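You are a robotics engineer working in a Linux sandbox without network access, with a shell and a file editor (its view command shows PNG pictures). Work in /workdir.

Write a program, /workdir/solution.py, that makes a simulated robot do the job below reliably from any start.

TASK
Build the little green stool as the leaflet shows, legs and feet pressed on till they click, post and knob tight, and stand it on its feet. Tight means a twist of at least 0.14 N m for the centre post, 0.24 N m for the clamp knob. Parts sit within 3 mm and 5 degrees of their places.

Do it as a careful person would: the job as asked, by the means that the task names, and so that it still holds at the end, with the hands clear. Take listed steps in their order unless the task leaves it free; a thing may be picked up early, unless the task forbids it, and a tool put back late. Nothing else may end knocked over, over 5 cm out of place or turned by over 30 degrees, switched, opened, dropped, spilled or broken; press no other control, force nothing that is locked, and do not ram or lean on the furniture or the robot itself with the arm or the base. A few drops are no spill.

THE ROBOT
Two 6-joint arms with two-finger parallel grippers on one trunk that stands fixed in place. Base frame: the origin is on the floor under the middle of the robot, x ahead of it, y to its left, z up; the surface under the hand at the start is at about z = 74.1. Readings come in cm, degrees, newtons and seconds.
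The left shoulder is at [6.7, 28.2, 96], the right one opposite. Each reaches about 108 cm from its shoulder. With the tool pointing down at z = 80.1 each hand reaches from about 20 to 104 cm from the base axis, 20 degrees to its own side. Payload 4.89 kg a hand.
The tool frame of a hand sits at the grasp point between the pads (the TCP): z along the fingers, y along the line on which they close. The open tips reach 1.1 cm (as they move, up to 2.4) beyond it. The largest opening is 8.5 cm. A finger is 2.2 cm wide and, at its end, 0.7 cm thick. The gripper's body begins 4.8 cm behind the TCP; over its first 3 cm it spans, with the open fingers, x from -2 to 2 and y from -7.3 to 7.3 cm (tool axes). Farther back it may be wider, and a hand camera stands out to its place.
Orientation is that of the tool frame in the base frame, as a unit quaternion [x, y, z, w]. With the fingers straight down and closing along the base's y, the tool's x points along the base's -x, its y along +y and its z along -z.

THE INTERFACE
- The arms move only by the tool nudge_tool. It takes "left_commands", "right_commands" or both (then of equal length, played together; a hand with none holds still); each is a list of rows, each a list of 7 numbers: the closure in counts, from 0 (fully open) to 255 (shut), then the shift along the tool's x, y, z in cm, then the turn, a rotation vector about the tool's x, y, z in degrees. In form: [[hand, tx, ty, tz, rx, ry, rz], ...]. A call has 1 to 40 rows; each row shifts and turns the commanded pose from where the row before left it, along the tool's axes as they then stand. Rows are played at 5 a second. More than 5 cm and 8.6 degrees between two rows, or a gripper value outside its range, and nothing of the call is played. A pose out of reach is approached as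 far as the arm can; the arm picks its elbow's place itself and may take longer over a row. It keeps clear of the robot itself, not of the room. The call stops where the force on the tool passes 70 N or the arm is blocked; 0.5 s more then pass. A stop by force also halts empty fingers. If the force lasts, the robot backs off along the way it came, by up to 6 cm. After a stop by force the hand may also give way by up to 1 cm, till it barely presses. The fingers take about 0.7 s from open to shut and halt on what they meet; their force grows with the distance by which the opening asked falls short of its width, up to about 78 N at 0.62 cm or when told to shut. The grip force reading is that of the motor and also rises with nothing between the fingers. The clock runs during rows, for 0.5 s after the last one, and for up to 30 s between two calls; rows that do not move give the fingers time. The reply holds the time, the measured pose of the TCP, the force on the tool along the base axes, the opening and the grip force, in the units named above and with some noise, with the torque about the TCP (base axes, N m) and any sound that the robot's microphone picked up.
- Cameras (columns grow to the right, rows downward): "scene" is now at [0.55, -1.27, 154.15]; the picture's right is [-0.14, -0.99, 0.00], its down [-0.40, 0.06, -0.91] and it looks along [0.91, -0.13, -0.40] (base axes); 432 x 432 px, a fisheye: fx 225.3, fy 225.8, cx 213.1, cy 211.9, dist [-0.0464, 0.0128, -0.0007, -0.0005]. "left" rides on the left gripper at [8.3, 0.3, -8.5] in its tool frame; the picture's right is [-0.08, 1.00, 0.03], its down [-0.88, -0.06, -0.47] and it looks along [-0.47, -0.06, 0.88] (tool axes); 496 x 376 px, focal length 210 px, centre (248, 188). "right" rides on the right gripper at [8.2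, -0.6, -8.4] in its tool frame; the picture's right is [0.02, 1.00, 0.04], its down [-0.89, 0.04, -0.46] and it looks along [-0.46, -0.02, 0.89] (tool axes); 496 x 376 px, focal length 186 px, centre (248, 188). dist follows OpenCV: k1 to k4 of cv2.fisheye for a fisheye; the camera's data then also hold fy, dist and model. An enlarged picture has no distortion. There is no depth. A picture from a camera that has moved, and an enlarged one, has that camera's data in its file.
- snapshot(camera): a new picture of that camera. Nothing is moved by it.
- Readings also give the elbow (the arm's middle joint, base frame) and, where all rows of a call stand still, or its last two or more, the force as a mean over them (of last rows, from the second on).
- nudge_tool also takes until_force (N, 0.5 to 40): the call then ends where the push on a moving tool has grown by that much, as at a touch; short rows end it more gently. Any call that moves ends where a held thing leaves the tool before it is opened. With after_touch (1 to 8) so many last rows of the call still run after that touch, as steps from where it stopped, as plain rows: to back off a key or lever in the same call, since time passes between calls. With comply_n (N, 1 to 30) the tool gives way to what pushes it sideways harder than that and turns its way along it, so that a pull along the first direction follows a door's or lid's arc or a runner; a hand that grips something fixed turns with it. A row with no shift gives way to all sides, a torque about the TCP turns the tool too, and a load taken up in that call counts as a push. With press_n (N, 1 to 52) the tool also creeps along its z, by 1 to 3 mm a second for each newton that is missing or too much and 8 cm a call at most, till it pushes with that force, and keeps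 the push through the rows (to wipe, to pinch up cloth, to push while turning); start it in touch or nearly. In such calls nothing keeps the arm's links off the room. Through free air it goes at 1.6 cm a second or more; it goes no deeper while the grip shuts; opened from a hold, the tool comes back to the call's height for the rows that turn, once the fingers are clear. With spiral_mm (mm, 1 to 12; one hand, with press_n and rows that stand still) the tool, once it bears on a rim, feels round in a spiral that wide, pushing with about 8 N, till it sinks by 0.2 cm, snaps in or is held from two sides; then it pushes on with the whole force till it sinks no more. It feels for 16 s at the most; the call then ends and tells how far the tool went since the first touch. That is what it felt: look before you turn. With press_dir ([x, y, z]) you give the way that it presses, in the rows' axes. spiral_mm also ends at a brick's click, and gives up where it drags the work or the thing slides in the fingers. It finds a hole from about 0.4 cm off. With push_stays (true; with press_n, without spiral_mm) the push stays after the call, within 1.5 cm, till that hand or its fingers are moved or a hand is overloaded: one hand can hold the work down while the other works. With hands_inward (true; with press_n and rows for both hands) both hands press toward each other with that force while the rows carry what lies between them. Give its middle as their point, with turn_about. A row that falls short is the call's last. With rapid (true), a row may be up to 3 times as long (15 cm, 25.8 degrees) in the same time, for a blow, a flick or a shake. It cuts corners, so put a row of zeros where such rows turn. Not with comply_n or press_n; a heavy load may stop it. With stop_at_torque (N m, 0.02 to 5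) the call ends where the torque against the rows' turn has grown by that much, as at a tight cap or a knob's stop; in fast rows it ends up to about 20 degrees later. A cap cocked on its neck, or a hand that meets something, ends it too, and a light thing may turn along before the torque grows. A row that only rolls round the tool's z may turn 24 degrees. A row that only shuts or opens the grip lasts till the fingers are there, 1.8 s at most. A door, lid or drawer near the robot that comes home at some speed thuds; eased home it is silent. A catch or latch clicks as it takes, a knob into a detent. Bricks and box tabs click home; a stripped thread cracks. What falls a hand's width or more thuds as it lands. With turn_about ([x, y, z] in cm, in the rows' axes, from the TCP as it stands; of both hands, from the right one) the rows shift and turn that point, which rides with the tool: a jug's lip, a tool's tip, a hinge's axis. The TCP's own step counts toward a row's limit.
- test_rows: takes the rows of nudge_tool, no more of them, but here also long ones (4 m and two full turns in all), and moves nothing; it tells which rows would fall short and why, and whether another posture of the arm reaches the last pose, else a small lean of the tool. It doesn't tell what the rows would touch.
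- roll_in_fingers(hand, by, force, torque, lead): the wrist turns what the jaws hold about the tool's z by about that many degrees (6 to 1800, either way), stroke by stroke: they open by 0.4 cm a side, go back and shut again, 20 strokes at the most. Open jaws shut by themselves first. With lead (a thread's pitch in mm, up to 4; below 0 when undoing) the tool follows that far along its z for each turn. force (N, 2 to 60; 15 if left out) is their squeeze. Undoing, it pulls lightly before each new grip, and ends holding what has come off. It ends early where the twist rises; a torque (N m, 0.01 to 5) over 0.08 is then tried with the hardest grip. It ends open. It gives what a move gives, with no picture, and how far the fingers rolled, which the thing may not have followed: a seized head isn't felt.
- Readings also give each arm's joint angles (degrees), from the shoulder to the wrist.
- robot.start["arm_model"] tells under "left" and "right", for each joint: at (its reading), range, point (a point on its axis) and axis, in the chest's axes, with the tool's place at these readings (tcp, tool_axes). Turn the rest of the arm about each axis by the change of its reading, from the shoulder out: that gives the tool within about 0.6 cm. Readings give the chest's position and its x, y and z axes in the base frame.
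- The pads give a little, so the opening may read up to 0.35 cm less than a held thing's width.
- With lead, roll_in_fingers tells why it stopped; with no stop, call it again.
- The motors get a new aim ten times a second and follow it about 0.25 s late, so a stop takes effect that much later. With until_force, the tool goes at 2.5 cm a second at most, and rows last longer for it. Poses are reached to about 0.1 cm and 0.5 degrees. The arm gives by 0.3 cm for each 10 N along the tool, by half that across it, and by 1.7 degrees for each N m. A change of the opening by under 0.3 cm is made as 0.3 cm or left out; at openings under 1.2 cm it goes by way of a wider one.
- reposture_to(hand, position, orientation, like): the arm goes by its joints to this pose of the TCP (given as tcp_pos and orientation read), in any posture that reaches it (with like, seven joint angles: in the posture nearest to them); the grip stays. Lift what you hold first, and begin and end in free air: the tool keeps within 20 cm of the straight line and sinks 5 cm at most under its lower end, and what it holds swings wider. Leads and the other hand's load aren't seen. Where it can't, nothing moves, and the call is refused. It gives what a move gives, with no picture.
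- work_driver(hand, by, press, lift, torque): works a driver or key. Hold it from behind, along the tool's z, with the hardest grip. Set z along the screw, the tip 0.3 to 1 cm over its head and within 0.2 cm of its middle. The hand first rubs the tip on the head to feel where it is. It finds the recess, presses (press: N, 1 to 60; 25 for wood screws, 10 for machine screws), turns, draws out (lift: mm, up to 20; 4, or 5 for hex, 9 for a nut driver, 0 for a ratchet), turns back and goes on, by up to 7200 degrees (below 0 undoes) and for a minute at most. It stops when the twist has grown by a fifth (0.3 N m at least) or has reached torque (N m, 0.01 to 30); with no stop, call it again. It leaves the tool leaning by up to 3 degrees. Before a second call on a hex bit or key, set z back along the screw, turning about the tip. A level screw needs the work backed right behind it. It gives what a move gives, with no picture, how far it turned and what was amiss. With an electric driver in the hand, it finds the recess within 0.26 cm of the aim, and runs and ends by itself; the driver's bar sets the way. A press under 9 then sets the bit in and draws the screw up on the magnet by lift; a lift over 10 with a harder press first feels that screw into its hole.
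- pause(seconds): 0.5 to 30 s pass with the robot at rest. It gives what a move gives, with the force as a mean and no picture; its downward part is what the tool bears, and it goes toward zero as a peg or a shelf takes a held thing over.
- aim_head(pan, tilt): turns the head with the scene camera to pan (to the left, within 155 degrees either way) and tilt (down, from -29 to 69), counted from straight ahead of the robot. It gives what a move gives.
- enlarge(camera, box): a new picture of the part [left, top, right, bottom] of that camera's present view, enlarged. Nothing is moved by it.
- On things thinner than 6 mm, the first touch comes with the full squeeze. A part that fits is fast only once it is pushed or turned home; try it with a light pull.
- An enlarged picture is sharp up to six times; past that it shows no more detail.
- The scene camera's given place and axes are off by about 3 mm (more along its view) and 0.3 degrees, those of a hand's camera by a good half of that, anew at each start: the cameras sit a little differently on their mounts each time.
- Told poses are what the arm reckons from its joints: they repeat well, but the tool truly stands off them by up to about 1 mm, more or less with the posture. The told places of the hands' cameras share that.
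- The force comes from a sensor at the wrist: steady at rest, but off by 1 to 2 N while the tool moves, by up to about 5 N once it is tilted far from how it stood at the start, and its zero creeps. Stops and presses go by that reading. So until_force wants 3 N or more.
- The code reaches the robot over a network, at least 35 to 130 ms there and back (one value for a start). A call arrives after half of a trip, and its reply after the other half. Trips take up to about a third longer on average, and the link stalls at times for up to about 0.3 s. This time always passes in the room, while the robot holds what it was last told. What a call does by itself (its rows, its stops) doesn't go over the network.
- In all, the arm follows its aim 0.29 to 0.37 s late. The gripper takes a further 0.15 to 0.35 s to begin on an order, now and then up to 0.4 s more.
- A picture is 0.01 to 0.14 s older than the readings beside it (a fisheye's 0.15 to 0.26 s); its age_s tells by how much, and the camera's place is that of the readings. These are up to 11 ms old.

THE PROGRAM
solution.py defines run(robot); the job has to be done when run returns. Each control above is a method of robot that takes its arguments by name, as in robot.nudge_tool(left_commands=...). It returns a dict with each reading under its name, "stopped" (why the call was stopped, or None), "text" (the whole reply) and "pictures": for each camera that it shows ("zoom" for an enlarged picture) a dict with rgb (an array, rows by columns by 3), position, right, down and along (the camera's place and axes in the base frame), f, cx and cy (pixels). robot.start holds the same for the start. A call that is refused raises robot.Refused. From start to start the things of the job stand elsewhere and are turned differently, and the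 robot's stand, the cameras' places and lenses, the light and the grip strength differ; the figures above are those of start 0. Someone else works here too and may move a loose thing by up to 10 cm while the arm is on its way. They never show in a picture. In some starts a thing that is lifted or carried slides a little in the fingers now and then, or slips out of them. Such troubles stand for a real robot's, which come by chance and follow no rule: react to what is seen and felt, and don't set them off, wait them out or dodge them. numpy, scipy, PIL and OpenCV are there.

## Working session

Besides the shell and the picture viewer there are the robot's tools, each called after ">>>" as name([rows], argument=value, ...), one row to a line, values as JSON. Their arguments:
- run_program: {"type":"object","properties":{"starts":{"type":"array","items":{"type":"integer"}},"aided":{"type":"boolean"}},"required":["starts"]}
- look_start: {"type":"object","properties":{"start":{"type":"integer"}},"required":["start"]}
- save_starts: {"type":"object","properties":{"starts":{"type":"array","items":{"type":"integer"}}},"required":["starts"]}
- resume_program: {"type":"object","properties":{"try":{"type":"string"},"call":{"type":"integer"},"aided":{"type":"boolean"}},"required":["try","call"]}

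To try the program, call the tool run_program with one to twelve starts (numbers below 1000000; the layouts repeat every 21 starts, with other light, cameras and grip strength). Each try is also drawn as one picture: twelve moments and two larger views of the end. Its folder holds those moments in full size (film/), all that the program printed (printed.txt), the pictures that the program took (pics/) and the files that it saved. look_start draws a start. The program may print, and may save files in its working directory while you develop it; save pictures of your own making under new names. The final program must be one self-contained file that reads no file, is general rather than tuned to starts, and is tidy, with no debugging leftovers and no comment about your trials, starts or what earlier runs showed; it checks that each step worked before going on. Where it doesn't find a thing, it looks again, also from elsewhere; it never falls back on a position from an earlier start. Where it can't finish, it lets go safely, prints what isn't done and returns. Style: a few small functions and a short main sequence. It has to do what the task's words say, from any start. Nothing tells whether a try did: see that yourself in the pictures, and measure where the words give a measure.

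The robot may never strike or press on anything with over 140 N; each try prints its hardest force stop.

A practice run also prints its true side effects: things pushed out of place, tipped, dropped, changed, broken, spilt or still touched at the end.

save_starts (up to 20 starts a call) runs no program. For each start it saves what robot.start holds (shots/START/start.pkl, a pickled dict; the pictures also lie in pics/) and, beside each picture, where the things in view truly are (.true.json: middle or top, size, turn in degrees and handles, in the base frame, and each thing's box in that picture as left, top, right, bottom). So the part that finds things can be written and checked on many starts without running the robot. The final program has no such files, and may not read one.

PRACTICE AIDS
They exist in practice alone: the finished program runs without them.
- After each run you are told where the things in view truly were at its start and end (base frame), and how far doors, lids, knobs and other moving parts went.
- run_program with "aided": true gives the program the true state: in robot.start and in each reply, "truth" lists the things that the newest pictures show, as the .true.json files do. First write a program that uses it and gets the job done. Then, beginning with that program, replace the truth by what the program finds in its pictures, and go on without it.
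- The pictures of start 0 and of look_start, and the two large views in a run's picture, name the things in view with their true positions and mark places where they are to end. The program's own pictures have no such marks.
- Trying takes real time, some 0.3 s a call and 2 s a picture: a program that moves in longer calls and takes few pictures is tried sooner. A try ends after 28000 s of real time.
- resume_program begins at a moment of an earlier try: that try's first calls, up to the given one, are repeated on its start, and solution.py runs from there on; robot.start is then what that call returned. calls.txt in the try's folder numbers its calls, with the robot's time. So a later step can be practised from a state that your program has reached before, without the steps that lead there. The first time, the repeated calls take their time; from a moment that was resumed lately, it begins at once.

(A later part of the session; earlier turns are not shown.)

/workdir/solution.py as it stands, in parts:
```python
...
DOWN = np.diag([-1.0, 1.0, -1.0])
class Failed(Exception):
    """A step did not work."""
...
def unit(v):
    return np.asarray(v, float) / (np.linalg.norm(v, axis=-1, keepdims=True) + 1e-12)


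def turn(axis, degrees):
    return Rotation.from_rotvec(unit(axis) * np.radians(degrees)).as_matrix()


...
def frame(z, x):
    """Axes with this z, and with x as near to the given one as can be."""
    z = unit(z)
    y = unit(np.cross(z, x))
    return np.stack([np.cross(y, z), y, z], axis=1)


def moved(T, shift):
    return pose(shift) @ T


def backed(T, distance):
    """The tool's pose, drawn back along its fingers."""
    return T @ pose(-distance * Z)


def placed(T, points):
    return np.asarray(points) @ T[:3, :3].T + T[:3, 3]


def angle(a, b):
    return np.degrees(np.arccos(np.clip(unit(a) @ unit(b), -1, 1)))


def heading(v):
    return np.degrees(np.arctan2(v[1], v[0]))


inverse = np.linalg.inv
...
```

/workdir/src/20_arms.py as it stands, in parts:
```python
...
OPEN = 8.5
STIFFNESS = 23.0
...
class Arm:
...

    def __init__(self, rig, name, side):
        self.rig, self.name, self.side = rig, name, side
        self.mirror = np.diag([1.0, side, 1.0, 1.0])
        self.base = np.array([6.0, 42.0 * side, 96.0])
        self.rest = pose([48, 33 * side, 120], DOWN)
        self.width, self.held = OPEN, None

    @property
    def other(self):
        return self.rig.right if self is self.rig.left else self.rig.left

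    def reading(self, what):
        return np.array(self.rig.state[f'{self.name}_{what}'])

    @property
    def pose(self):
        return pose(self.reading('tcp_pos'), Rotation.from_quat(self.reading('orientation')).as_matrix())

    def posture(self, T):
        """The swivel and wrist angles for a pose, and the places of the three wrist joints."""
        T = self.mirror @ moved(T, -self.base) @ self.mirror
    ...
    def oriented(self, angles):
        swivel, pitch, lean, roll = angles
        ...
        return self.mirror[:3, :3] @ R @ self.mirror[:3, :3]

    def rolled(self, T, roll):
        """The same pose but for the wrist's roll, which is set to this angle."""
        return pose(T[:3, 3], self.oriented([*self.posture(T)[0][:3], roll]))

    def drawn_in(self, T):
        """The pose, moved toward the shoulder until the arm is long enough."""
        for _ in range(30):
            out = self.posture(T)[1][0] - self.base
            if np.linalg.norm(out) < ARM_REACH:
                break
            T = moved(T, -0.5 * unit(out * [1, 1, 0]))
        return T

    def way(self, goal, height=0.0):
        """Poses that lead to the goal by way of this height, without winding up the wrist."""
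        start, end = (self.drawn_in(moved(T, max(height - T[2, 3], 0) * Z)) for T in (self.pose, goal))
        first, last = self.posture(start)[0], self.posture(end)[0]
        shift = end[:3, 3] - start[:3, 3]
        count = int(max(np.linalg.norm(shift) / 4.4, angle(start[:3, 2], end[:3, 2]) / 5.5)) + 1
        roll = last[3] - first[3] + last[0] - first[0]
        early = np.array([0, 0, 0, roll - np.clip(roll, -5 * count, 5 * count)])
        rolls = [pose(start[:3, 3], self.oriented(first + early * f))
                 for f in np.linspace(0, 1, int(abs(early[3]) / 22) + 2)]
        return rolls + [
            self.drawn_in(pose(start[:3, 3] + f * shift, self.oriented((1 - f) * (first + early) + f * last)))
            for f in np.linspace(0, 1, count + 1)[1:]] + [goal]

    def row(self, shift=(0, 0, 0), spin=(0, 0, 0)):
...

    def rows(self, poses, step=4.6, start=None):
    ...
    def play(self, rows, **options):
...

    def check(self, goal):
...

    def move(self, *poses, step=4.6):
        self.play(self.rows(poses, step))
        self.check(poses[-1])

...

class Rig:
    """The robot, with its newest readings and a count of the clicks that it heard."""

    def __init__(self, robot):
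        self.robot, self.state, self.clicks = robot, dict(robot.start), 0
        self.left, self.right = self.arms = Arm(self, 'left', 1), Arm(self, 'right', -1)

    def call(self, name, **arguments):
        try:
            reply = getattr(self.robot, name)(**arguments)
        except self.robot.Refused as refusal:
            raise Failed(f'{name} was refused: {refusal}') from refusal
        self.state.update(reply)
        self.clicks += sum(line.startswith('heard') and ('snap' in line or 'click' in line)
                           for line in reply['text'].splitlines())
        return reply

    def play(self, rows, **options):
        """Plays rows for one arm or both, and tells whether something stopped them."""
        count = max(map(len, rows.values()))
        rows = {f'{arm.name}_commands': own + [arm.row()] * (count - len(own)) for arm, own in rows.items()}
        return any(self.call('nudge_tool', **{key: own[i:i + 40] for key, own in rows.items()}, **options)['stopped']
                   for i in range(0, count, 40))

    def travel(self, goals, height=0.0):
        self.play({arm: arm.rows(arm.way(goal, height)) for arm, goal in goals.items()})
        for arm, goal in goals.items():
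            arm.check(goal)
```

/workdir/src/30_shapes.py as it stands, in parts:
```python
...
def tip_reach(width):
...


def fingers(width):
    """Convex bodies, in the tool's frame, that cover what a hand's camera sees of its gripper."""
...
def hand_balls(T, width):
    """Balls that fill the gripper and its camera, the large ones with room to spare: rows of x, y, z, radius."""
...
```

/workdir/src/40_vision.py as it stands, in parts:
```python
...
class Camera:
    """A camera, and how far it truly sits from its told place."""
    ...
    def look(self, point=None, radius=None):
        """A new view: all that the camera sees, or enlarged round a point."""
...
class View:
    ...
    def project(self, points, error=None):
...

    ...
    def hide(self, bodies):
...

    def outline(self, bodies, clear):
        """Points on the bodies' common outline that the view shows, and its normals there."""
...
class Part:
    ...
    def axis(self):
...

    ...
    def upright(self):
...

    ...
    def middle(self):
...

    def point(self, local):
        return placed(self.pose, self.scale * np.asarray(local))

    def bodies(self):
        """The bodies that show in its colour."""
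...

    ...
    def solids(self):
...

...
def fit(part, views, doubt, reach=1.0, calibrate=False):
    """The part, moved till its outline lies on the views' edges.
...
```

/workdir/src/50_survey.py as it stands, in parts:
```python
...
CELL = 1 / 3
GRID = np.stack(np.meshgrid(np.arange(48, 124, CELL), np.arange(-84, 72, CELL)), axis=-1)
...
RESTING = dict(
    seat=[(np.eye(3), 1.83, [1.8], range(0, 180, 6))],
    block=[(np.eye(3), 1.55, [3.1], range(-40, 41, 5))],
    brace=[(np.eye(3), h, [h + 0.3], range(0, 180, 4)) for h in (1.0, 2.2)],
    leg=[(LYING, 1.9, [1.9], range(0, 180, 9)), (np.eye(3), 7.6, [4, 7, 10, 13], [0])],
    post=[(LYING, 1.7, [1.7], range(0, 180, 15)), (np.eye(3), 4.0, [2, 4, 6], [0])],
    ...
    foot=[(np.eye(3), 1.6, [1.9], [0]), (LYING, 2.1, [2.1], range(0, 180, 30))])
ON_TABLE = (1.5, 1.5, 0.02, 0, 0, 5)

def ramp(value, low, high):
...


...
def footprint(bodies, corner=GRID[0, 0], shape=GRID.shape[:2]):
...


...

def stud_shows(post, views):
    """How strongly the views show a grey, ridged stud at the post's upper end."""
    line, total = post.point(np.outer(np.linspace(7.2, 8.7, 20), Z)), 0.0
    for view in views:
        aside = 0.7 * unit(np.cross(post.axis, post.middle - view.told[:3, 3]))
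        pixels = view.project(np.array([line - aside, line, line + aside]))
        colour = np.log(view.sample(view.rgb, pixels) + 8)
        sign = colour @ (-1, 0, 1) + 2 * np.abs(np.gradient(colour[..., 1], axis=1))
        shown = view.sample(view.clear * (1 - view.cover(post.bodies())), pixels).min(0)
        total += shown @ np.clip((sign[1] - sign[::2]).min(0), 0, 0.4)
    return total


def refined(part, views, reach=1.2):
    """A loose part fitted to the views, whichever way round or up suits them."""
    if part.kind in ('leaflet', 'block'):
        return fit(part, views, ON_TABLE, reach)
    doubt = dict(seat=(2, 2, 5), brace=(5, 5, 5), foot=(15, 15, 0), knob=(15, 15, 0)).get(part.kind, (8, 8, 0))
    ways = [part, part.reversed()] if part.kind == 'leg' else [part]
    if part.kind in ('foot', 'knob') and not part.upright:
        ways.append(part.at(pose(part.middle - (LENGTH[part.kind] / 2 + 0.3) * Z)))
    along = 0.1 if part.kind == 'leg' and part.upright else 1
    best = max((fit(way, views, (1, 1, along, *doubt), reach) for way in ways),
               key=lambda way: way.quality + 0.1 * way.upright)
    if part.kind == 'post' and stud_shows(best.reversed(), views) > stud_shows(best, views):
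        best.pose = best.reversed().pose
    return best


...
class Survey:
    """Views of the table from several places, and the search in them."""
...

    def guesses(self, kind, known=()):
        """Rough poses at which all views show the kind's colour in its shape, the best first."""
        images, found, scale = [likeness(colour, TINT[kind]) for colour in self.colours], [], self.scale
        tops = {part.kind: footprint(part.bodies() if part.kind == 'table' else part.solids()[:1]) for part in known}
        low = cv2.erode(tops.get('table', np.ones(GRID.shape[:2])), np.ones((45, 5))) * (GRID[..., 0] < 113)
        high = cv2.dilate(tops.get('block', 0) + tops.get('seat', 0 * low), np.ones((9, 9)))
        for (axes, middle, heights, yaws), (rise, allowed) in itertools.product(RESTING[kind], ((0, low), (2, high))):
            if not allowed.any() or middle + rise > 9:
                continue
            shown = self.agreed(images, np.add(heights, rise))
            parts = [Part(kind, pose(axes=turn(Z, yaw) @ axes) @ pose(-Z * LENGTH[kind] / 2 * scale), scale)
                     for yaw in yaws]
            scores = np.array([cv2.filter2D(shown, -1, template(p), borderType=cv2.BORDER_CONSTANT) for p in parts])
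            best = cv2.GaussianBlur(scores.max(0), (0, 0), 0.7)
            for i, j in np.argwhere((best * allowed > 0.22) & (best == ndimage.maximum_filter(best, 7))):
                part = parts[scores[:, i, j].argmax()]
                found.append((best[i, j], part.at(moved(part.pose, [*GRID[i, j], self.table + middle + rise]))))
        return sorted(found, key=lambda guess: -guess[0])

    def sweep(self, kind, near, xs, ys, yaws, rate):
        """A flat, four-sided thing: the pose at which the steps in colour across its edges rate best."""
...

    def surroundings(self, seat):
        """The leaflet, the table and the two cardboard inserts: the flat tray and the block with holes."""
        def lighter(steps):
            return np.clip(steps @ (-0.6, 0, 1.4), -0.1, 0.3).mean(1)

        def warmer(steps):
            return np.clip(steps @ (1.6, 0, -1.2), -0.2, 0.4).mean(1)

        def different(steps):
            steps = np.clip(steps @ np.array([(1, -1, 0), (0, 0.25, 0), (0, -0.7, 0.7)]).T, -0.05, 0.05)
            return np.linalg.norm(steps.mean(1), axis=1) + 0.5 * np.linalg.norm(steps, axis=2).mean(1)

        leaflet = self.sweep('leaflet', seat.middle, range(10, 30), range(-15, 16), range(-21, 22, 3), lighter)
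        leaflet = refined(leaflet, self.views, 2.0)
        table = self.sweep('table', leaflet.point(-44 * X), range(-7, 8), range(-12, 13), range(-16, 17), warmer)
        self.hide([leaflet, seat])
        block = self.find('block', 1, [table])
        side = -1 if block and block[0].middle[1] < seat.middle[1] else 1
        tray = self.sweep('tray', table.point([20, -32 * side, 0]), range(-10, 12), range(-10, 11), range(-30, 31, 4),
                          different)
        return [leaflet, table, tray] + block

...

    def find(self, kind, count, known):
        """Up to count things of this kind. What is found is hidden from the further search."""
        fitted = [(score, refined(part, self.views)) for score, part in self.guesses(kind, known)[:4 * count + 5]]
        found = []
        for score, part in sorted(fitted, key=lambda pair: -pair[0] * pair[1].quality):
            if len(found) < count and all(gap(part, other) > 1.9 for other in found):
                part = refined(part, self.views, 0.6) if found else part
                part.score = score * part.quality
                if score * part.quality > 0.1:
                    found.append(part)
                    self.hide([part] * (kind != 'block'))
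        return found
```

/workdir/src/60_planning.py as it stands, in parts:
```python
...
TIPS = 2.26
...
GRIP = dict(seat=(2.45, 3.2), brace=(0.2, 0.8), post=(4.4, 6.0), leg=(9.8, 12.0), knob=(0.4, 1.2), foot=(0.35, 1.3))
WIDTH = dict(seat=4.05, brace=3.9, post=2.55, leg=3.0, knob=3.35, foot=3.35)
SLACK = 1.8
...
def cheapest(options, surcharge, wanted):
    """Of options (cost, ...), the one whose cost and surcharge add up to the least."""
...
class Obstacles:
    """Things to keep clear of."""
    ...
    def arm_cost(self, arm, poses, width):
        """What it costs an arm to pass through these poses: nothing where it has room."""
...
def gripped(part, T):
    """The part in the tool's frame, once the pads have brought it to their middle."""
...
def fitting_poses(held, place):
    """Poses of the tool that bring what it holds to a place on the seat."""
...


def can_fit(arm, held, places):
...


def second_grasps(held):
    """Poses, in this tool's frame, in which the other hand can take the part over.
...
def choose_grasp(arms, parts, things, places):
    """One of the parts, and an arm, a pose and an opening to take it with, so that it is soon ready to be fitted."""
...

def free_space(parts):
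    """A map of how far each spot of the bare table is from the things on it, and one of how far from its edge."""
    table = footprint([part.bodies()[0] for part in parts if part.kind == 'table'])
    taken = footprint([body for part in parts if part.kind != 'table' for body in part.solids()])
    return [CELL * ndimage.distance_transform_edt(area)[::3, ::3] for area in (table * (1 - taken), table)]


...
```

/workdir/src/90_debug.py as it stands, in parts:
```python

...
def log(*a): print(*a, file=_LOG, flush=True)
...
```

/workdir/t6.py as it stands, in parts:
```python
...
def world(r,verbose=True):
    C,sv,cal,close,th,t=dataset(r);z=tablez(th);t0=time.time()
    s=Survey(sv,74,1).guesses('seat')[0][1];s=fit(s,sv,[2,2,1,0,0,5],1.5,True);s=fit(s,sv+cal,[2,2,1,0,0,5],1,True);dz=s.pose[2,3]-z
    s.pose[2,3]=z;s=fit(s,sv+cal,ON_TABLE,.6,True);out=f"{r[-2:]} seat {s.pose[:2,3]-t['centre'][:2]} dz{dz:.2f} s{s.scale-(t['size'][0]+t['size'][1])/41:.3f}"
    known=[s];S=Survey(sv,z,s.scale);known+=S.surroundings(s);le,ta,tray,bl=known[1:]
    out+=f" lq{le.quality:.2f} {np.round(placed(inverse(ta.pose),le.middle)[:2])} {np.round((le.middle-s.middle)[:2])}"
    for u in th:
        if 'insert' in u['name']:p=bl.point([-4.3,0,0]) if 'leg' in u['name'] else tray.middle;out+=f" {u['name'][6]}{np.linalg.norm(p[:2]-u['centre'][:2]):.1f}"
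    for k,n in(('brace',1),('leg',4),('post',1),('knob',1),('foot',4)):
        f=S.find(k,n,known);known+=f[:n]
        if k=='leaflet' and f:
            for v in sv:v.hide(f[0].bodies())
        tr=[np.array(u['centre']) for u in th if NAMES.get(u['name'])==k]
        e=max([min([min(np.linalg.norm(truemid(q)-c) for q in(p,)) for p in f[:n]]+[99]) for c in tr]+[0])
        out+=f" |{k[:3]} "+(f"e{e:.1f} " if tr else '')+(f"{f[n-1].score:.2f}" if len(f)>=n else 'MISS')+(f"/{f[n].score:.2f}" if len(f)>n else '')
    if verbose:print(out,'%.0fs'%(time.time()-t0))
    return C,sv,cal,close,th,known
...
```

```bash
cd /workdir && python - <<'E'
s=open('src/60_planning.py').read()
s=s[:s.index("def free_space")]+'''class Landing(Obstacles):
    """The bare part of the table, as a place to set things down on."""

    SPOTS = GRID[::3, ::3]

    def __init__(self, parts):
        super().__init__(parts)
        table = next(part for part in parts if part.kind == 'table')
        top = footprint(table.bodies())
        bare = top * (1 - footprint([body for part in parts if part is not table for body in part.solids()]))
        self.free, self.inland = (CELL * ndimage.distance_transform_edt(area)[::3, ::3] for area in (bare, top))
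        self.height = table.middle[2]

    def distance(self, point):
        return np.linalg.norm(self.SPOTS - point[:2], axis=2)

    def put(self, part, spot, lift=0.0):
        rise = self.height + lift - np.vstack(part.solids())[:, 2].min()
        return part.carried(pose([*(spot - part.centre[:2]), rise]))

    def places(self, part, toll):
        """Good places for the part as it is turned, each with its cost; toll is a map of further costs."""
        shape = footprint(self.put(part, (0, 0)).solids(), -18, (109, 109))
        room = cv2.erode(self.free, np.uint8(shape[::3, ::3]))
        cost = toll + 6 * ramp(room, 6, 0) ** 2 + 0.1 * np.maximum(22 - self.inland, 0) + 1e3 * (room < 1.2)
        return [(cost[i, j], self.put(part, self.SPOTS[i, j]))
                for i, j in np.argwhere((cost < 1e3) & (cost == ndimage.minimum_filter(cost, 3)))]


def choose_spot(arm, others):
    """The pose of the tool that sets its load down on a free spot in good reach of both arms."""
    held, landing, options, (left, right) = arm.held, Landing(others), [], arm.rig.arms
    up = -held.axis * np.sign(held.axis[2]) if held.upright else held.axis * held.axis[2] - Z
    for yaw in range(0, 360, 10):
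        axes = turn(Z, yaw) @ frame(up, X).T
        part = held.carried(pose(axes=axes))
        sockets = SOCKETS @ part.pose[:3, :2].T if held.kind == 'seat' else [0]
        toll = sum(weight * np.maximum(landing.distance(shoulder) - 84, 0)
                   for weight, shoulder in [(0.25, left.base)] + [(0.4, right.base - socket) for socket in sockets])
        toll += landing.distance(held.carried(arm.pose).centre) / 50 + angle(axes[:, 0], arm.pose[:3, 0]) / 150
        options += [(cost, there.pose @ inverse(held.pose)) for cost, there in landing.places(part, toll)]
    return cheapest(options, lambda T: landing.arm_cost(arm, [moved(T, Z), moved(T, 5 * Z)], WIDTH[held.kind] + SLACK),
                    f'set the {held.kind} down')[0]


def choose_quarter_turn(arms, stool, others):
    """An arm, and the poses in which it takes the stool by a leg and turns it onto its side, or from there upright."""
    landing, options, up, first = Landing(others), [], stool.pose[2, :3], stool.axis[2] > 0.5
    toll = landing.distance(stool.centre) / 15

    def tool_poses(grip, tumble, yaw, end, lift):
        steps = [landing.put(stool.at(pose(axes=turn(Z, f * yaw) @ stool.pose[:3, :3] @ turn(tumble[0], f * tumble[1]))),
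                             ((1 - f) * stool.centre + f * end.centre)[:2], lift) for f in np.linspace(0, 1, 13)]
        return [step.pose @ grip for step in [stool, *steps, end]]

    def surcharge(arm, grip, *course):
        poses = tool_poses(grip, *course)
        cost = landing.arm_cost(arm, [backed(poses[0], 5), *poses, backed(poses[-1], 5)], 5)
        corners = np.vstack(stool.at(inverse(grip)).solids())[::5]
        return cost if cost == np.inf else cost + landing.cost(
            np.insert(np.vstack([placed(T, corners) for T in poses[1:-1]]), 3, 0.8, axis=1))

    for side, yaw in itertools.product((Y, -Y) if first else [np.round(up * (1, 1, 0))], range(-150, 151, 30)):
        new_up = side - 0.096 * Z if first else -Z
        tumble, along = (np.cross(new_up, up), angle(new_up, up)), -unit(side + (0.577 if first else -0.577) * Z)
        grips = [backed(pose(np.array([*socket, 5.9 if first else 6.5]) * stool.scale, frame(along, Z)), 1.1)
                 for socket in SOCKETS if socket @ side[:2] > 0]
        ends = landing.places(stool.at(pose(axes=turn(Z, yaw) @ stool.pose[:3, :3] @ turn(*tumble))), toll)
        options += [(cost + abs(yaw) / 100 + lift / 2 + np.linalg.norm(end.centre - arm.base) / 50,
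                     arm, grip, tumble, yaw, end, lift)
                    for (cost, end), arm, grip, lift in itertools.product(ends, arms, grips, (2, 5)) if cost < 9]
    arm, *plan = cheapest(options, surcharge, 'turn the stool over')
    return arm, tool_poses(*plan)

'''
open('src/60_planning.py','w').write(s)

s=open('src/40_vision.py').read()
s=s.replace('''    def point(self, local):''','''    @property
    def centre(self):
        """The middle of the thing together with what is fitted to it."""
        return self.point(Z * max([LENGTH[self.kind]] + [at[2] + LENGTH[kind] for kind, at in self.fitted]) / 2)

    def point(self, local):''')
open('src/40_vision.py','w').write(s)

s=open('src/20_arms.py').read()
s=s.replace("self.width, self.held = OPEN, None","self.width, self.held, self.zero = OPEN, None, np.zeros(2)")
old=s[s.index("    def move(self"):s.index("class Rig")]
new='''    def move(self, *poses, step=2.0):
        self.play(self.rows(poses, step) + [self.row()])
        self.check(poses[-1])

    def travel_rows(self, goal, height=0.0):
        way = self.way(goal, height)
        return self.rows(way[:-1]) + self.rows([goal], 2.0, way[-2]) + [self.row()]

    def feel(self, goal, force=5.0, step=0.3):
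        """Goes toward the goal, and tells whether a touch stopped it."""
        return self.play(self.rows([goal], step), until_force=force)

    def grip(self, width=0.0):
        self.width = width
        self.play([self.row()])
        return self.reading('opening')

    @property
    def strain(self):
        """The upward force on the tool, and the twist about the vertical."""
        return np.array([self.reading('contact_force')[2], self.reading('moment')[2]]) - self.zero

    def tare(self):
        self.play([self.row()] * 2)
        self.zero = self.zero + self.strain

    def press(self, force, rows=None, **options):
        """Presses downward, through these rows or standing still."""
        return self.play(rows or [self.row()] * 8, press_n=force, press_dir=(-self.pose[2, :3]).tolist(), **options)

    def rise(self, height):
        self.play([self.row(height * self.pose[2, :3])] + [self.row()] * 3)

    def ease(self):
        self.rise(max(self.strain[0] - 1, 0) / STIFFNESS)

    def pull(self):
        """Pulls lightly at the load, and tells whether the seat hangs on it."""
        self.ease()
        self.rise(0.5)
        fast = self.strain[0] < -1.3
        self.rise(-0.5)
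        return fast

    def release(self):
        self.held = None
        self.grip(min(self.reading('opening') + 1.6, OPEN))


'''
s=s.replace(old,new)
s=s.replace("self.play({arm: arm.rows(arm.way(goal, height)) for arm, goal in goals.items()})","self.play({arm: arm.travel_rows(goal, height) for arm, goal in goals.items()})")
open('src/20_arms.py','w').write(s)

s=open('src/50_survey.py').read()
s=s.replace("    seat=[(np.eye(3), 1.83, [1.8], range(0, 180, 6))],\n","""    seat=[(np.eye(3), 1.83, [1.8], range(0, 180, 6))],
""")
s=s.replace("ON_TABLE =","""TURNED_OVER = [(turn(X, 95.5), 9.0, [4, 9, 14], range(0, 360, 7)), (turn(Y, 95.5), 11.5, [4, 11, 18], range(0, 360, 7)),
               (turn(X, 180), 13.7, [14.5], range(0, 180, 6))]
ON_TABLE =""")
s=s.replace("def surroundings(self, seat):","def surroundings(self, centre):").replace("self.sweep('leaflet', seat.middle,","self.sweep('leaflet', centre,").replace("self.hide([leaflet, seat])","self.hide([leaflet])").replace("< seat.middle[1]","< centre[1]")
open('src/50_survey.py','w').write(s)
s=open('t6.py').read()
s=s.replace("known+=S.surroundings(s)","S.hide([s]);known+=S.surroundings(s.middle)")
open('t6.py','w').write(s)
E
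cat > src/70_bench.py <<'E'

# ---------------------------------------------------------------- the bench

VANTAGES = (82, 24, 108), (70, 34, 112), (88, 17, 112)
ROUGH = (2, 2, 1, 0, 0, 5)


class Bench:
    """What is known of the table and the things on it, and the looks that keep it up to date."""

    def __init__(self, rig):
        rig.call('aim_head', pan=0, tilt=42)
        self.rig, self.arms, self.vantages = rig, rig.arms, itertools.cycle(VANTAGES)
        self.scene, self.eyes = Camera(rig, 'scene'), {arm: Camera(rig, arm.name, arm) for arm in rig.arms}
        self.centre, self.table = np.array([82.0, -7.0, 75.0]), 74.1
        self.seat, self.fixed, self.loose = None, [], []

    @property
    def others(self):
        return self.fixed + self.loose

    @property
    def things(self):
        carried = any(arm.held and arm.held.kind == 'seat' for arm in self.arms)
        return self.others + ([] if carried or not self.seat else [self.seat])

    def vacant(self, kind):
        return [at for at in STEPS[kind] if (kind, at) not in self.seat.fitted]

    def place(self, at):
        return pose(self.seat.point(at), self.seat.pose[:3, :3])

    def headroom(self, arm, goal):
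        """The height at which a hand and its load pass over all that is on the way."""
        way, top, hang = arm.way(goal), self.table + (4 if self.fixed else 17), 0
        course = np.array([T[:2, 3] for T in way])
        for body in (body for part in self.things if part.kind != 'leaflet' for body in part.solids()):
            if np.linalg.norm(body[:, None, :2] - course, axis=2).min() < 22:
                top = max(top, body[:, 2].max())
        for T in way:
            lows = [hand_balls(T, arm.width) @ (0, 0, 1, -1)]
            lows += [body[:, 2] for body in arm.held.carried(T).solids()] if arm.held else []
            hang = max(hang, T[2, 3] - np.concatenate(lows).min())
        return top + hang + 2

    def travel(self, goals):
        goals = {arm: goal for arm, goal in goals.items() if np.abs(arm.pose - goal).max() > 0.2}
        if goals:
            self.rig.travel(goals, max(self.headroom(arm, goal) for arm, goal in goals.items()))

    def go(self, arm, goal):
        """Takes one hand to a pose, with the other out of its way."""
        if np.linalg.norm((arm.pose - goal)[:3, 3]) < 3 and np.abs(arm.pose - goal)[:3, :3].max() < 0.25:
            return arm.move(goal)
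        self.travel({arm.other: arm.other.rest})
        self.travel({arm: goal})

    def park(self):
        self.travel({arm: arm.rest for arm in self.arms})

    def overview(self, vantage):
        """Views of the whole table, from the head and from both hands."""
        self.park()
        (x, y, z), middle = vantage, self.centre[1]
        views = [self.scene.look([80, middle + 27 * arm.side, self.table], 33) for arm in self.arms]
        self.rig.left.width = self.rig.right.width = OPEN
        self.travel({arm: arm.drawn_in(pose([x, middle + y * arm.side, z], frame(0.45 * arm.side * Y - Z, arm.side * Y)))
                     for arm in self.arms})
        return views + [eye.look() for eye in self.eyes.values()]

    def circle(self, point):
        """Views of a point from all round."""
        views = []
        for arm, yaws in zip(self.arms, ((70, -70), (-110, 0, 110))):
            for yaw in yaws:
                self.go(arm, arm.drawn_in(pose(point, turn(Z, yaw)) @ pose([-6, 0, 20 if yaw else 26], DOWN)))
                views.append(self.eyes[arm].look())
        return views

    def feel_table(self):
        """The table's height, from a touch on one of the seat's sockets."""
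        obstacles = Obstacles(self.others)
        poses = [pose(self.seat.point([*socket, 3.6]) + TIPS * Z, turn(Z, yaw) @ DOWN)
                 for socket in SOCKETS for yaw in range(0, 360, 30)]
        arm, T = cheapest([(np.linalg.norm(T[:3, 3] - arm.base) / 20, arm, T) for T in poses for arm in self.arms],
                          lambda arm, T: obstacles.arm_cost(arm, [T, backed(T, 3)], 3), 'touch the seat')
        arm.width = 3.0
        self.go(arm, backed(T, 2.5))
        if not arm.feel(backed(T, -1.2), 5, 0.2):
            raise Failed('the seat was not felt where it was seen')
        height = self.table + arm.pose[2, 3] - T[2, 3]
        arm.move(backed(T, 4))
        return height

    def calibrate(self):
        """Finds the seat, and by it the parts' size, the table's height and the cameras' errors."""
        views = self.overview(next(self.vantages))
        guesses = Survey(views, self.table, 1.0).guesses('seat')
        if not guesses:
            raise Failed('the seat is not to be seen')
        seat = fit(guesses[0][1], views, ROUGH, 1.5, calibrate=True)
        views += self.circle(seat.middle)
        seat = fit(seat, views, ROUGH, calibrate=True)
        if seat.quality < 0.5:
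            raise Failed('the views of the seat do not agree')
        self.seat, self.centre, self.table = seat, seat.middle, seat.pose[2, 3]
        self.survey(VANTAGES[0])
        self.table = seat.pose[2, 3] = self.feel_table()
        self.seat = fit(seat, views, ON_TABLE, 0.6, calibrate=True)
        self.survey(VANTAGES[0])

    def survey(self, vantage=None):
        """Finds everything on the table anew."""
        search = Survey(self.overview(vantage or next(self.vantages)), self.table, self.seat.scale)
        self.seat = search.find_seat(self.seat)
        self.fixed, self.loose = search.surroundings(self.centre), []
        for kind in ('brace', 'leg', 'post', 'knob', 'foot'):
            self.loose += search.find(kind, len(self.vacant(kind)), self.things)

    def find(self, kind):
        """The loose parts of a kind; they are looked for from several places if none is known."""
        for _ in VANTAGES:
            parts = [part for part in self.things if part.kind == kind]
            if parts:
                return parts
            self.survey()
        raise Failed(f'no {kind} is to be seen')

    def inspect(self, arm, part, grasp):
        """Two close looks at a part, on the way to taking it."""
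        views, radius = [], 2.5 + np.linalg.norm(np.vstack(part.bodies()) - part.centre, axis=1).max()
        aside = backed(grasp, 14) @ pose(6 * Y * np.sign((arm.base - grasp[:3, 3]) @ grasp[:3, 1]))
        aside = arm.drawn_in(moved(aside, max(self.headroom(arm, aside) - aside[2, 3], 0) * Z))
        for T in (aside, backed(grasp, 7.5)):
            self.go(arm, T)
            views.append(self.eyes[arm].look(part.centre, radius))
        seen = refined(part, views, 1.3)
        if fit(seen, views[1:], np.full(6, 0.02), 0.2).quality < 0.3:
            raise Failed(f'the {part.kind} is no longer where it was seen')
        self.seat, *self.loose = (seen if known is part else known for known in [self.seat] + self.loose)
        return seen

    def review_load(self, arm, helpers=()):
        """Looks at how the load lies in the fingers."""
        load = arm.held.carried(arm.pose)
        radius = 2 + np.linalg.norm(np.vstack(load.bodies()) - load.centre, axis=1).max()
        views = [camera.look(load.centre, radius) for camera in (self.eyes[arm], self.scene, *helpers)]
        doubt = (0.3, 0.3, 0.3, 3, 3, 3) if load.kind in ('seat', 'brace') else (0.03, 0.3, 0.3, 3, 0.2, 0)
        seen = fit(load, views, doubt, 1.0)
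        if seen.quality > 0.25:
            arm.held = seen.carried(inverse(arm.pose))

    def review_seat(self, arm):
        """Looks at where the seat is now, past a hand and its load."""
        views = [self.eyes[arm].look(), self.scene.look(self.seat.centre, 18)]
        for view in views:
            view.hide(arm.held.carried(arm.pose).solids() if arm.held else [])
        seat = fit(self.seat, views, seat_doubt(self.seat), 1.5)
        if seat.quality < 0.3:
            raise Failed('the seat is no longer where it was seen')
        self.seat = seat

E
cat > src/80_steps.py <<'E'

# ---------------------------------------------------------------- handling

def close_on(arm, part):
    """Shuts the fingers, and checks by their opening that they have the part."""
    held, opening = gripped(part, arm.pose), arm.grip()
    if not -1.1 < opening - WIDTH[part.kind] < 0.6:
        raise Failed(f'the {arm.name} hand missed the {part.kind}')
    return held


def pick(bench, kind, places=()):
    """Lifts a part of this kind off the table, and returns the arm that holds it."""
    part, arm, T, width = choose_grasp(bench.arms, bench.find(kind), bench.things, places)
    arm.width = max(width, 6.5)
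    part = bench.inspect(arm, part, T)
    part, arm, T, width = choose_grasp(bench.arms, [part], bench.things, places)
    arm.width = width
    bench.go(arm, backed(T, 7.5))
    arm.move(backed(T, 5.5 if part.upright and LENGTH[kind] > 5 else 3.7))
    arm.tare()
    if arm.feel(T, 5, 0.4):
        if np.linalg.norm((arm.pose - T)[:3, 3]) > 0.7 and not part.upright:
            arm.feel(T, 12)
        arm.ease()
        if np.linalg.norm((arm.pose - T)[:3, 3]) > 1.0:
            raise Failed(f'the fingers met something beside the {kind}')
    arm.held = close_on(arm, part)
    bench.loose = [other for other in bench.loose if other is not part]
    arm.move(arm.drawn_in(moved(arm.pose, 4 * Z)), step=1.2)
    return arm


def lower(arm, T):
    """Lowers the load till the table bears it, lets go and draws back. Returns it as it then lies."""
    arm.tare()
    arm.feel(moved(T, -0.8 * Z), 4 + 3 * (arm.held.kind == 'seat'), 0.2)
    part = arm.held.carried(arm.pose)
    arm.release()
    arm.move(backed(arm.pose, 5))
    return part


def set_down(bench, arm):
    T = choose_spot(arm, bench.things)
    bench.go(arm, moved(T, 2.5 * Z))
    part = lower(arm, T)
    if part.kind == 'seat':
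        bench.seat = settled(part, bench.table)
    else:
        bench.loose.append(part)


def meeting(bench, giver, second):
    """The giver's pose for a hand-over in the middle, with both hands leaning inward alike."""
    own = frame(Z + second[:3, 2], Z - second[:3, 2])
    T = pose([76, 0, bench.table], frame(-Z, -giver.side * Y) @ own.T) @ pose(-second[:3, 3] / 2)
    return moved(T, (bench.headroom(giver, T) - T[2, 3]) * Z)


def hand_over(bench, giver, places):
    """Passes the load to the other hand, which takes it from another side."""
    taker = giver.other

    def second_grasp():
        options = [(0.1 * rank + 3 * (not can_fit(taker, gripped(giver.held, T), places)), T)
                   for rank, T in enumerate(second_grasps(giver.held))]
        return cheapest(options, lambda T: 0, f'hand the {giver.held.kind} over')[0]

    def taking_pose():
        T = giver.pose @ second_grasp()
        return min((T, T @ pose(axes=turn(Z, 180))), key=lambda T: abs(taker.posture(T)[0][3]))

    bench.go(giver, meeting(bench, giver, second_grasp()))
    taker.width = WIDTH[giver.held.kind] + SLACK
    bench.rig.travel({taker: backed(taking_pose(), 9)})
    bench.review_load(giver, [bench.eyes[taker]])
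    T = taking_pose()
    taker.move(backed(T, 5.5))
    if taker.feel(T, 8, 0.5):
        raise Failed('the hands did not meet as planned')
    taker.held = close_on(taker, giver.held.carried(giver.pose))
    giver.release()
    giver.move(backed(giver.pose, 6))
    return taker


def fetch(bench, kind):
    """Gets a part of this kind into a hand, held so that it can be fitted."""
    places = [bench.place(at) for at in bench.vacant(kind)]
    arm = pick(bench, kind, places)
    for _ in range(5):
        bench.review_load(arm)
        if can_fit(arm, arm.held, places):
            return arm
        if second_grasps(arm.held):
            arm = hand_over(bench, arm, places)
        else:
            set_down(bench, arm)
            arm = pick(bench, kind, places)
    raise Failed(f'no good hold on the {kind} was found')


# ---------------------------------------------------------------- fitting

# How far above its place a part first meets what it goes onto, and the twist that makes it tight (N m).
LEAD = dict(post=1.25, leg=3.2, brace=6.25, knob=1.0, foot=1.45)
TIGHT = dict(post=0.14, knob=0.24)
STROKE = 320


def line_up(bench, arm, at):
    """Holds the load just over its place, after a look at both. Returns the tool's pose with the load home."""
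    kind, obstacles = arm.held.kind, Obstacles(bench.things)

    def preference(T):
        if kind in TIGHT:
            return abs(arm.posture(T)[0][3] - arm.side * STROKE / 2) / 30
        return angle(T[:3, 0], (bench.seat.middle - T[:3, 3]) * (1, 1, 0)) / 90 * (kind != 'brace')

    def surcharge(T):
        return obstacles.arm_cost(arm, [moved(T, Z), moved(T, (LEAD[kind] + 1.5) * Z)], WIDTH[kind] + SLACK)

    def best(cost):
        return cheapest([(cost(T), T) for T in fitting_poses(arm.held, bench.place(at))], surcharge, f'fit the {kind}')[0]

    bench.go(arm, moved(best(preference), (LEAD[kind] + 1.5) * Z))
    bench.review_load(arm)
    bench.review_seat(arm)
    home = best(lambda T: angle(T[:3, 0], arm.pose[:3, 0]))
    arm.move(moved(home, (LEAD[kind] + 0.7) * Z))
    arm.tare()
    return home


def enter(arm, home):
    """Lowers the load, feels round for the way in if it stops on a rim, and tells whether it went in."""
    rim = home[2, 3] + LEAD[arm.held.kind] - min(1.2, 0.4 * LEAD[arm.held.kind])
    arm.feel(moved(home, -0.3 * Z), 5, 0.25)
    if arm.pose[2, 3] > rim:
        arm.press(12, spiral_mm=6)
    return arm.pose[2, 3] < rim


def stroke(arm, tight):
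    """Turns the load clockwise as far as the wrist goes, and tells whether it has come tight."""
    spin, about = -arm.held.axis, arm.held.middle.tolist()
    count = int(np.clip((arm.side * arm.posture(arm.pose)[0][3] + STROKE / 2) / 8, 1, 40))
    if not arm.press(10, [arm.row(spin=8 * spin)] * count, turn_about=about, stop_at_torque=tight):
        return False
    for force in (10, 18, 30):
        arm.press(force, [arm.row()] * 2 + [arm.row(spin=spin)] * 2 + [arm.row()] * 3, turn_about=about)
        if arm.strain[1] > 1.3 * tight + 0.08:
            return True
    return False


def regrip(arm):
    """Lets go, turns the wrist back and takes the part anew from straight above."""
    part = arm.held.carried(arm.pose)
    part = part.at(pose(part.pose[:3, 3]))
    T = pose(part.point(GRIP[part.kind][0] * Z) + TIPS * Z, frame(-Z, arm.pose[:3, 0]))
    arm.release()
    arm.move(T, *arm.rolls(T, arm.side * STROKE / 2))
    arm.tare()
    arm.held = close_on(arm, part)


def screw_on(arm, home):
    """Screws the load on till it is tight. The push holds the seat from turning along."""
    kind, seated = arm.held.kind, arm.held.carried(home).middle[2]
    if kind == 'knob':
        arm.feel(home, 4, 0.2)
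    elif not enter(arm, home):
        return False
    for count in range(14):
        tight = stroke(arm, TIGHT[kind])
        if count == 0 and not arm.pull():
            return False
        arm.ease()
        if tight and arm.held.carried(arm.pose).middle[2] < seated + 0.4:
            arm.release()
            return True
        regrip(arm)
    raise Failed(f'the {kind} does not come tight')


def press_on(arm, home):
    """Presses the load on till it clicks: in the fingers first, then with their tips on its top."""
    clicks = arm.rig.clicks
    if not enter(arm, home):
        return False
    arm.press(30)
    arm.ease()
    part, grasp = arm.held.carried(arm.pose), arm.pose
    arm.release()
    if arm.rig.clicks > clicks:
        return True
    edge = [-np.clip(8 * grasp[2, 0], -1, 1), 0, tip_reach(0)]
    top = moved(grasp, part.point(LENGTH[part.kind] * Z) - placed(grasp, edge))
    arm.move(moved(top, 1.2 * Z))
    arm.grip()
    arm.feel(moved(top, -Z))
    arm.press(52)
    if arm.rig.clicks == clicks:
        arm.rise(-0.45)
    arm.ease()
    if arm.rig.clicks > clicks:
        return True
    arm.move(moved(top, 1.2 * Z))
    arm.grip(WIDTH[part.kind] + SLACK)
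    arm.feel(grasp)
    arm.held = close_on(arm, part)
    if arm.pull():
        arm.release()
    return not arm.held


def lay_on(arm, home):
    """Lowers the brace over the legs, lets go, and presses on two of its arms to feel that it is down."""
    brace = arm.held.carried(home)
    if not enter(arm, home):
        return False
    arm.ease()
    arm.release()
    ways = [pose(brace.point(LENGTH['brace'] * Z) + tip_reach(arm.width) * Z,
                 frame(-Z, np.cross(brace.pose[:3, :2] @ socket, Z))) for socket in SOCKETS]
    top = min(ways, key=lambda T: abs(arm.posture(T)[0][3] - 0.9 * arm.posture(arm.pose)[0][3]))
    height = arm.pose[2, 3] + 2.5
    arm.move(moved(arm.pose, 2.5 * Z), moved(top, (height - top[2, 3]) * Z))
    arm.feel(moved(top, -0.6 * Z), 15)
    if abs(arm.pose[2, 3] - top[2, 3]) > 0.4:
        raise Failed('the brace does not lie on the post')
    arm.ease()
    return True


FASTEN = dict(post=screw_on, leg=press_on, brace=lay_on, knob=screw_on, foot=press_on)


def mount(bench, kind):
    """Fetches one part and fits it, at the vacant place that the other arm would reach worst."""
    arm = fetch(bench, kind)
    at = max((at for at in bench.vacant(kind) if can_fit(arm, arm.held, [bench.place(at)])),
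             key=lambda at: np.linalg.norm(bench.seat.point(at) - arm.other.base))
    for _ in range(3):
        done = FASTEN[kind](arm, line_up(bench, arm, at))
        bench.seat.fitted += ((kind, at),) * done
        arm.ease()
        arm.move(moved(arm.pose, (5 if done else 1.5) * Z))
        if done:
            return
    raise Failed(f'the {kind} did not go on')


def bring_near(bench):
    """Moves the seat into better reach, if its sockets are too far to be worked on from above."""
    if max(np.hypot(*(bench.seat.point(at) - bench.rig.right.base)[:2]) for at in STEPS['leg']) > 85:
        set_down(bench, pick(bench, 'seat'))


def quarter_turn(bench):
    """Takes the stool by a leg and turns it a quarter of the way over."""
    arm, poses = choose_quarter_turn(bench.arms, bench.seat, bench.others)
    arm.width = WIDTH['leg'] + SLACK
    bench.go(arm, backed(poses[0], 5))
    if arm.feel(poses[0], 6, 0.5) or abs(arm.grip() - WIDTH['leg']) > 0.5:
        raise Failed(f"the {arm.name} hand missed the stool's leg")
    arm.held = bench.seat.carried(inverse(arm.pose))
    arm.move(*poses[1:-1], step=1.0)
    bench.seat = settled(lower(arm, poses[-1]), bench.table)
    bench.survey(VANTAGES[0])


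# ---------------------------------------------------------------- the job

def recover(bench):
    """After a mishap: frees the hands, sets down what they hold, and looks at everything anew."""
    for arm in bench.arms:
        if not arm.held or arm.reading('opening') < 1:
            arm.release()
            if arm.pose[2, 3] < bench.table + 35:
                arm.move(arm.drawn_in(backed(arm.pose, 6)))
    for arm in bench.arms:
        if arm.held:
            set_down(bench, arm)
    if bench.seat:
        bench.survey()


def persist(bench, step, *arguments):
    """Does a step, and tries it again after a mishap."""
    for attempt in range(6):
        try:
            if attempt:
                recover(bench)
            return step(bench, *arguments)
        except Failed as mishap:
            print(f'Mishap: {mishap}.')
    raise Failed('too many mishaps')


def run(robot):
    bench = Bench(Rig(robot))
    try:
        persist(bench, Bench.calibrate)
        persist(bench, bring_near)
        for kind in STEPS:
            while bench.vacant(kind):
                persist(bench, mount, kind)
        while bench.seat.axis[2] > -0.9:
            persist(bench, quarter_turn)
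        print('The stool is built and stands on its feet.')
    except Failed:
        print('Not done.')
    bench.park()
E
python - <<'E'
s=open('/workdir/src/20_arms.py').read()
old=s[s.index("    def rolled(self"):s.index("    def drawn_in")]
new='''    def rolls(self, T, roll):
        """Poses from this one on, in which only the wrist rolls, up to this angle."""
        *others, first = self.posture(T)[0]
        return [pose(T[:3, 3], self.oriented([*others, a]))
                for a in np.linspace(first, roll, int(abs(roll - first) / 22) + 2)]

'''
s=s.replace(old,new)
old=s[s.index("        rolls = [pose(start"):s.index("            self.drawn_in(pose(start[:3, 3] + f")]
s=s.replace(old,"        return self.rolls(start, first[3] + early[3]) + [\n")
open('/workdir/src/20_arms.py','w').write(s)

s=open('/workdir/src/50_survey.py').read()
s=s.replace('''def stud_shows(''','''def seat_doubt(seat):
    """How far off the seat may be as it rests on the table, in its own axes."""
    up = np.abs(np.round(seat.pose[2, :3]))
    return np.append(1.5 - 1.48 * up, 8 * up + 0.5 * (1 - up[2]))


def settled(seat, table):
    """The seat or stool, brought to rest on the table on the face that is nearest to being down."""
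    up = np.round(seat.pose[2, :3] / np.abs(seat.pose[2, :3]).max() * 0.51)
    up = seat.pose[:3, :3] @ (up - 0.096 * Z * (up[2] == 0))
    level = seat.carried(pose(seat.centre, turn(np.cross(up, Z), angle(up, Z))) @ pose(-seat.centre))
    return level.carried(pose((table - np.vstack(level.solids())[:, 2].min()) * Z))


def stud_shows(''')
s=s.replace('''    if part.kind in ('leaflet', 'block'):
        return fit(part, views, ON_TABLE, reach)
    doubt = dict(seat=(2, 2, 5), brace''','''    if part.kind in ('seat', 'leaflet', 'block'):
        return fit(part, views, seat_doubt(part), reach)
    doubt = dict(brace''')
s=s.replace("def guesses(self, kind, known=()):","def guesses(self, kind, known=(), more=()):").replace("itertools.product(RESTING[kind], ((0, low), (2, high)))","itertools.product([*RESTING[kind], *more],\n                                                                                ((0, low), (2, high)))")
s=s.replace("if not allowed.any() or middle + rise > 9:","if not allowed.any() or rise and middle > 7:")
s=s.replace('''    def find(self, kind, count, known):
        """Up to count things of this kind. What is found is hidden from the further search."""
        fitted = [(score, refined(part, self.views)) for score, part in self.guesses(kind, known)[:4 * count + 5]]
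''','''    def find_seat(self, last):
        """The seat with all that is fitted to it: where it was last, or else anywhere."""
        seat = refined(last, self.views, 1.5)
        if seat.quality < 0.5:
            whole = len(last.fitted) == sum(map(len, STEPS.values()))
            ways = [last.at(pose(guess.middle, turn(Z, yaw)) @ moved(guess.pose, -guess.middle))
                    for _, guess in self.guesses('seat', more=TURNED_OVER * whole)[:8] for yaw in (0, 180)]
            ways = [refined(way, self.views, 2.0) for way in ways if whole or way.pose[:3, 0] @ last.pose[:3, 0] > 0]
            seat = max([seat] + ways, key=lambda way: way.quality)
        if seat.quality < 0.3:
            raise Failed('the seat is not to be seen')
        self.hide([seat])
        return seat

    def find(self, kind, count, known):
        """Up to count things of this kind. What is found is hidden from the further search."""
        guesses = self.guesses(kind, known)[:4 * count + 5] if count else []
        fitted = [(score, refined(part, self.views)) for score, part in guesses]
''')
open('/workdir/src/50_survey.py','w').write(s)
E
cat >> src/90_debug.py <<'E'
_NAMES={'leg':'stool leg','post':'centre post','knob':'clamp knob','foot':'rubber foot','brace':'cross brace','seat':'stool seat'}
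_TH={}
_l2=Rig.call
def _keep(s,name,**k):
    r=_l2(s,name,**k)
    if name in('snapshot','enlarge'):
        th=r.get('truth') or [];th=th['things'] if isinstance(th,dict) else th
        _TH.setdefault('l',[]).extend(th)
    else:_TH['l']=[]
    return r
Rig.call=_keep
def _err(p):
    m=p.middle+p.axis*.95*p.scale*(p.kind=='post');ts=[t for t in _TH.get('l',[]) if t['name']==_NAMES.get(p.kind)]
    s=f'{p.kind} {p.middle} ax{p.axis} q{p.quality:.2f}'
    if ts:
        t=min(ts,key=lambda t:np.linalg.norm(m-t['centre']));s+=f" ERR{m-t['centre']} tilt{angle(p.axis,Z):.0f}/{t['tilt']}"
        if p.kind in('seat','brace'):s+=f" yaw{(heading(p.pose[:3,0])-t['yaw']+90)%180-90:.1f}"
    return s
def _wrap(owner,name,after=None):
    f=owner[name] if isinstance(owner,dict) else getattr(owner,name)
    def w(*a,**k):
        if not after:log('==',name,*[x for x in a if isinstance(x,str)],'real %.0f'%(_time.time()-_T0))
        r=f(*a,**k)
        if after:after(r,*a)
        return r
    if isinstance(owner,dict):owner[name]=w
    else:setattr(owner,name,w)
_G=globals();_LF=[None]
for _n in 'mount pick set_down hand_over line_up quarter_turn recover'.split():_wrap(_G,_n)
def _draw(r,p,views,*a):_LF[0]=(r,views)
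_wrap(_G,'fit',_draw)
def _save(b,tag,parts,views):
    ims=[]
    for v in views:
        im=np.clip(v.rgb[:,:,::-1]*1.2,0,255).astype('u1').copy()
        cv2.drawContours(im,cv2.findContours((v.clear<.5).astype('u1'),cv2.RETR_LIST,1)[0],-1,(255,255,0),1)
        for p in parts:
            for u in v.project(v.outline(p.bodies(),v.clear)[0]):cv2.circle(im,tuple(np.int32(u*8+4)),6,(255,0,255),-1,shift=3)
        ims.append(cv2.resize(im,(im.shape[1]*376//im.shape[0],376)))
    cv2.imwrite(f'v{b.rig.n:04d}_{tag}.jpg',np.hstack(ims))
def _rl(r,b,arm,*a):
    log('LOAD',_err(_LF[0][0]),'held',arm.held.pose[:3,3],arm.held.axis);_save(b,'load',[_LF[0][0]],_LF[0][1])
_wrap(Bench,'review_load',_rl)
def _rs(r,b,*a):log('SEAT',_err(b.seat));_save(b,'seat',[b.seat],_LF[0][1])
_wrap(Bench,'review_seat',_rs)
def _in(r,b,*a):log('SEEN',_err(r),'q2 %.2f'%_LF[0][0].quality);_save(b,'seen',[r],_LF[0][1])
_wrap(Bench,'inspect',_in)
def _sv(r,b,*a):
    log('SURVEY table %.2f scale %.3f'%(b.table,b.seat.scale),*['\n     '+_err(p) for p in [b.seat]+b.loose]);_save(b,'survey',b.fixed,_LF[0][1])
_wrap(Bench,'survey',_sv)
_wrap(_G,'choose_grasp',lambda r,*a:log('GRASP',r[1].name,r[0].kind,r[2][:3,3],r[2][:3,2],'w%.1f'%r[3],'held',gripped(r[0],r[2]).pose[:3,3]))
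_wrap(_G,'line_up',lambda r,*a:log('HOME',r[:3,3]))
_print=print
def print(*a,**k):
    _print(*a,**k)
    if not k:log('PRINT',*a)
E
cat > b.sh <<'E'
cd /workdir; cat src/[1-9]*.py > solution.py; python -c "import ast;ast.parse(open('solution.py').read())"
E
sh b.sh; wc -l src/*; python -m pyflakes solution.py 2>&1 | head
```

```text
   67 src/10_geometry.py
  192 src/20_arms.py
   77 src/30_shapes.py
  204 src/40_vision.py
  210 src/50_survey.py
  216 src/60_planning.py
  162 src/70_bench.py
  316 src/80_steps.py
   76 src/90_debug.py
 1520 total
python3.13: No module named pyflakes
```

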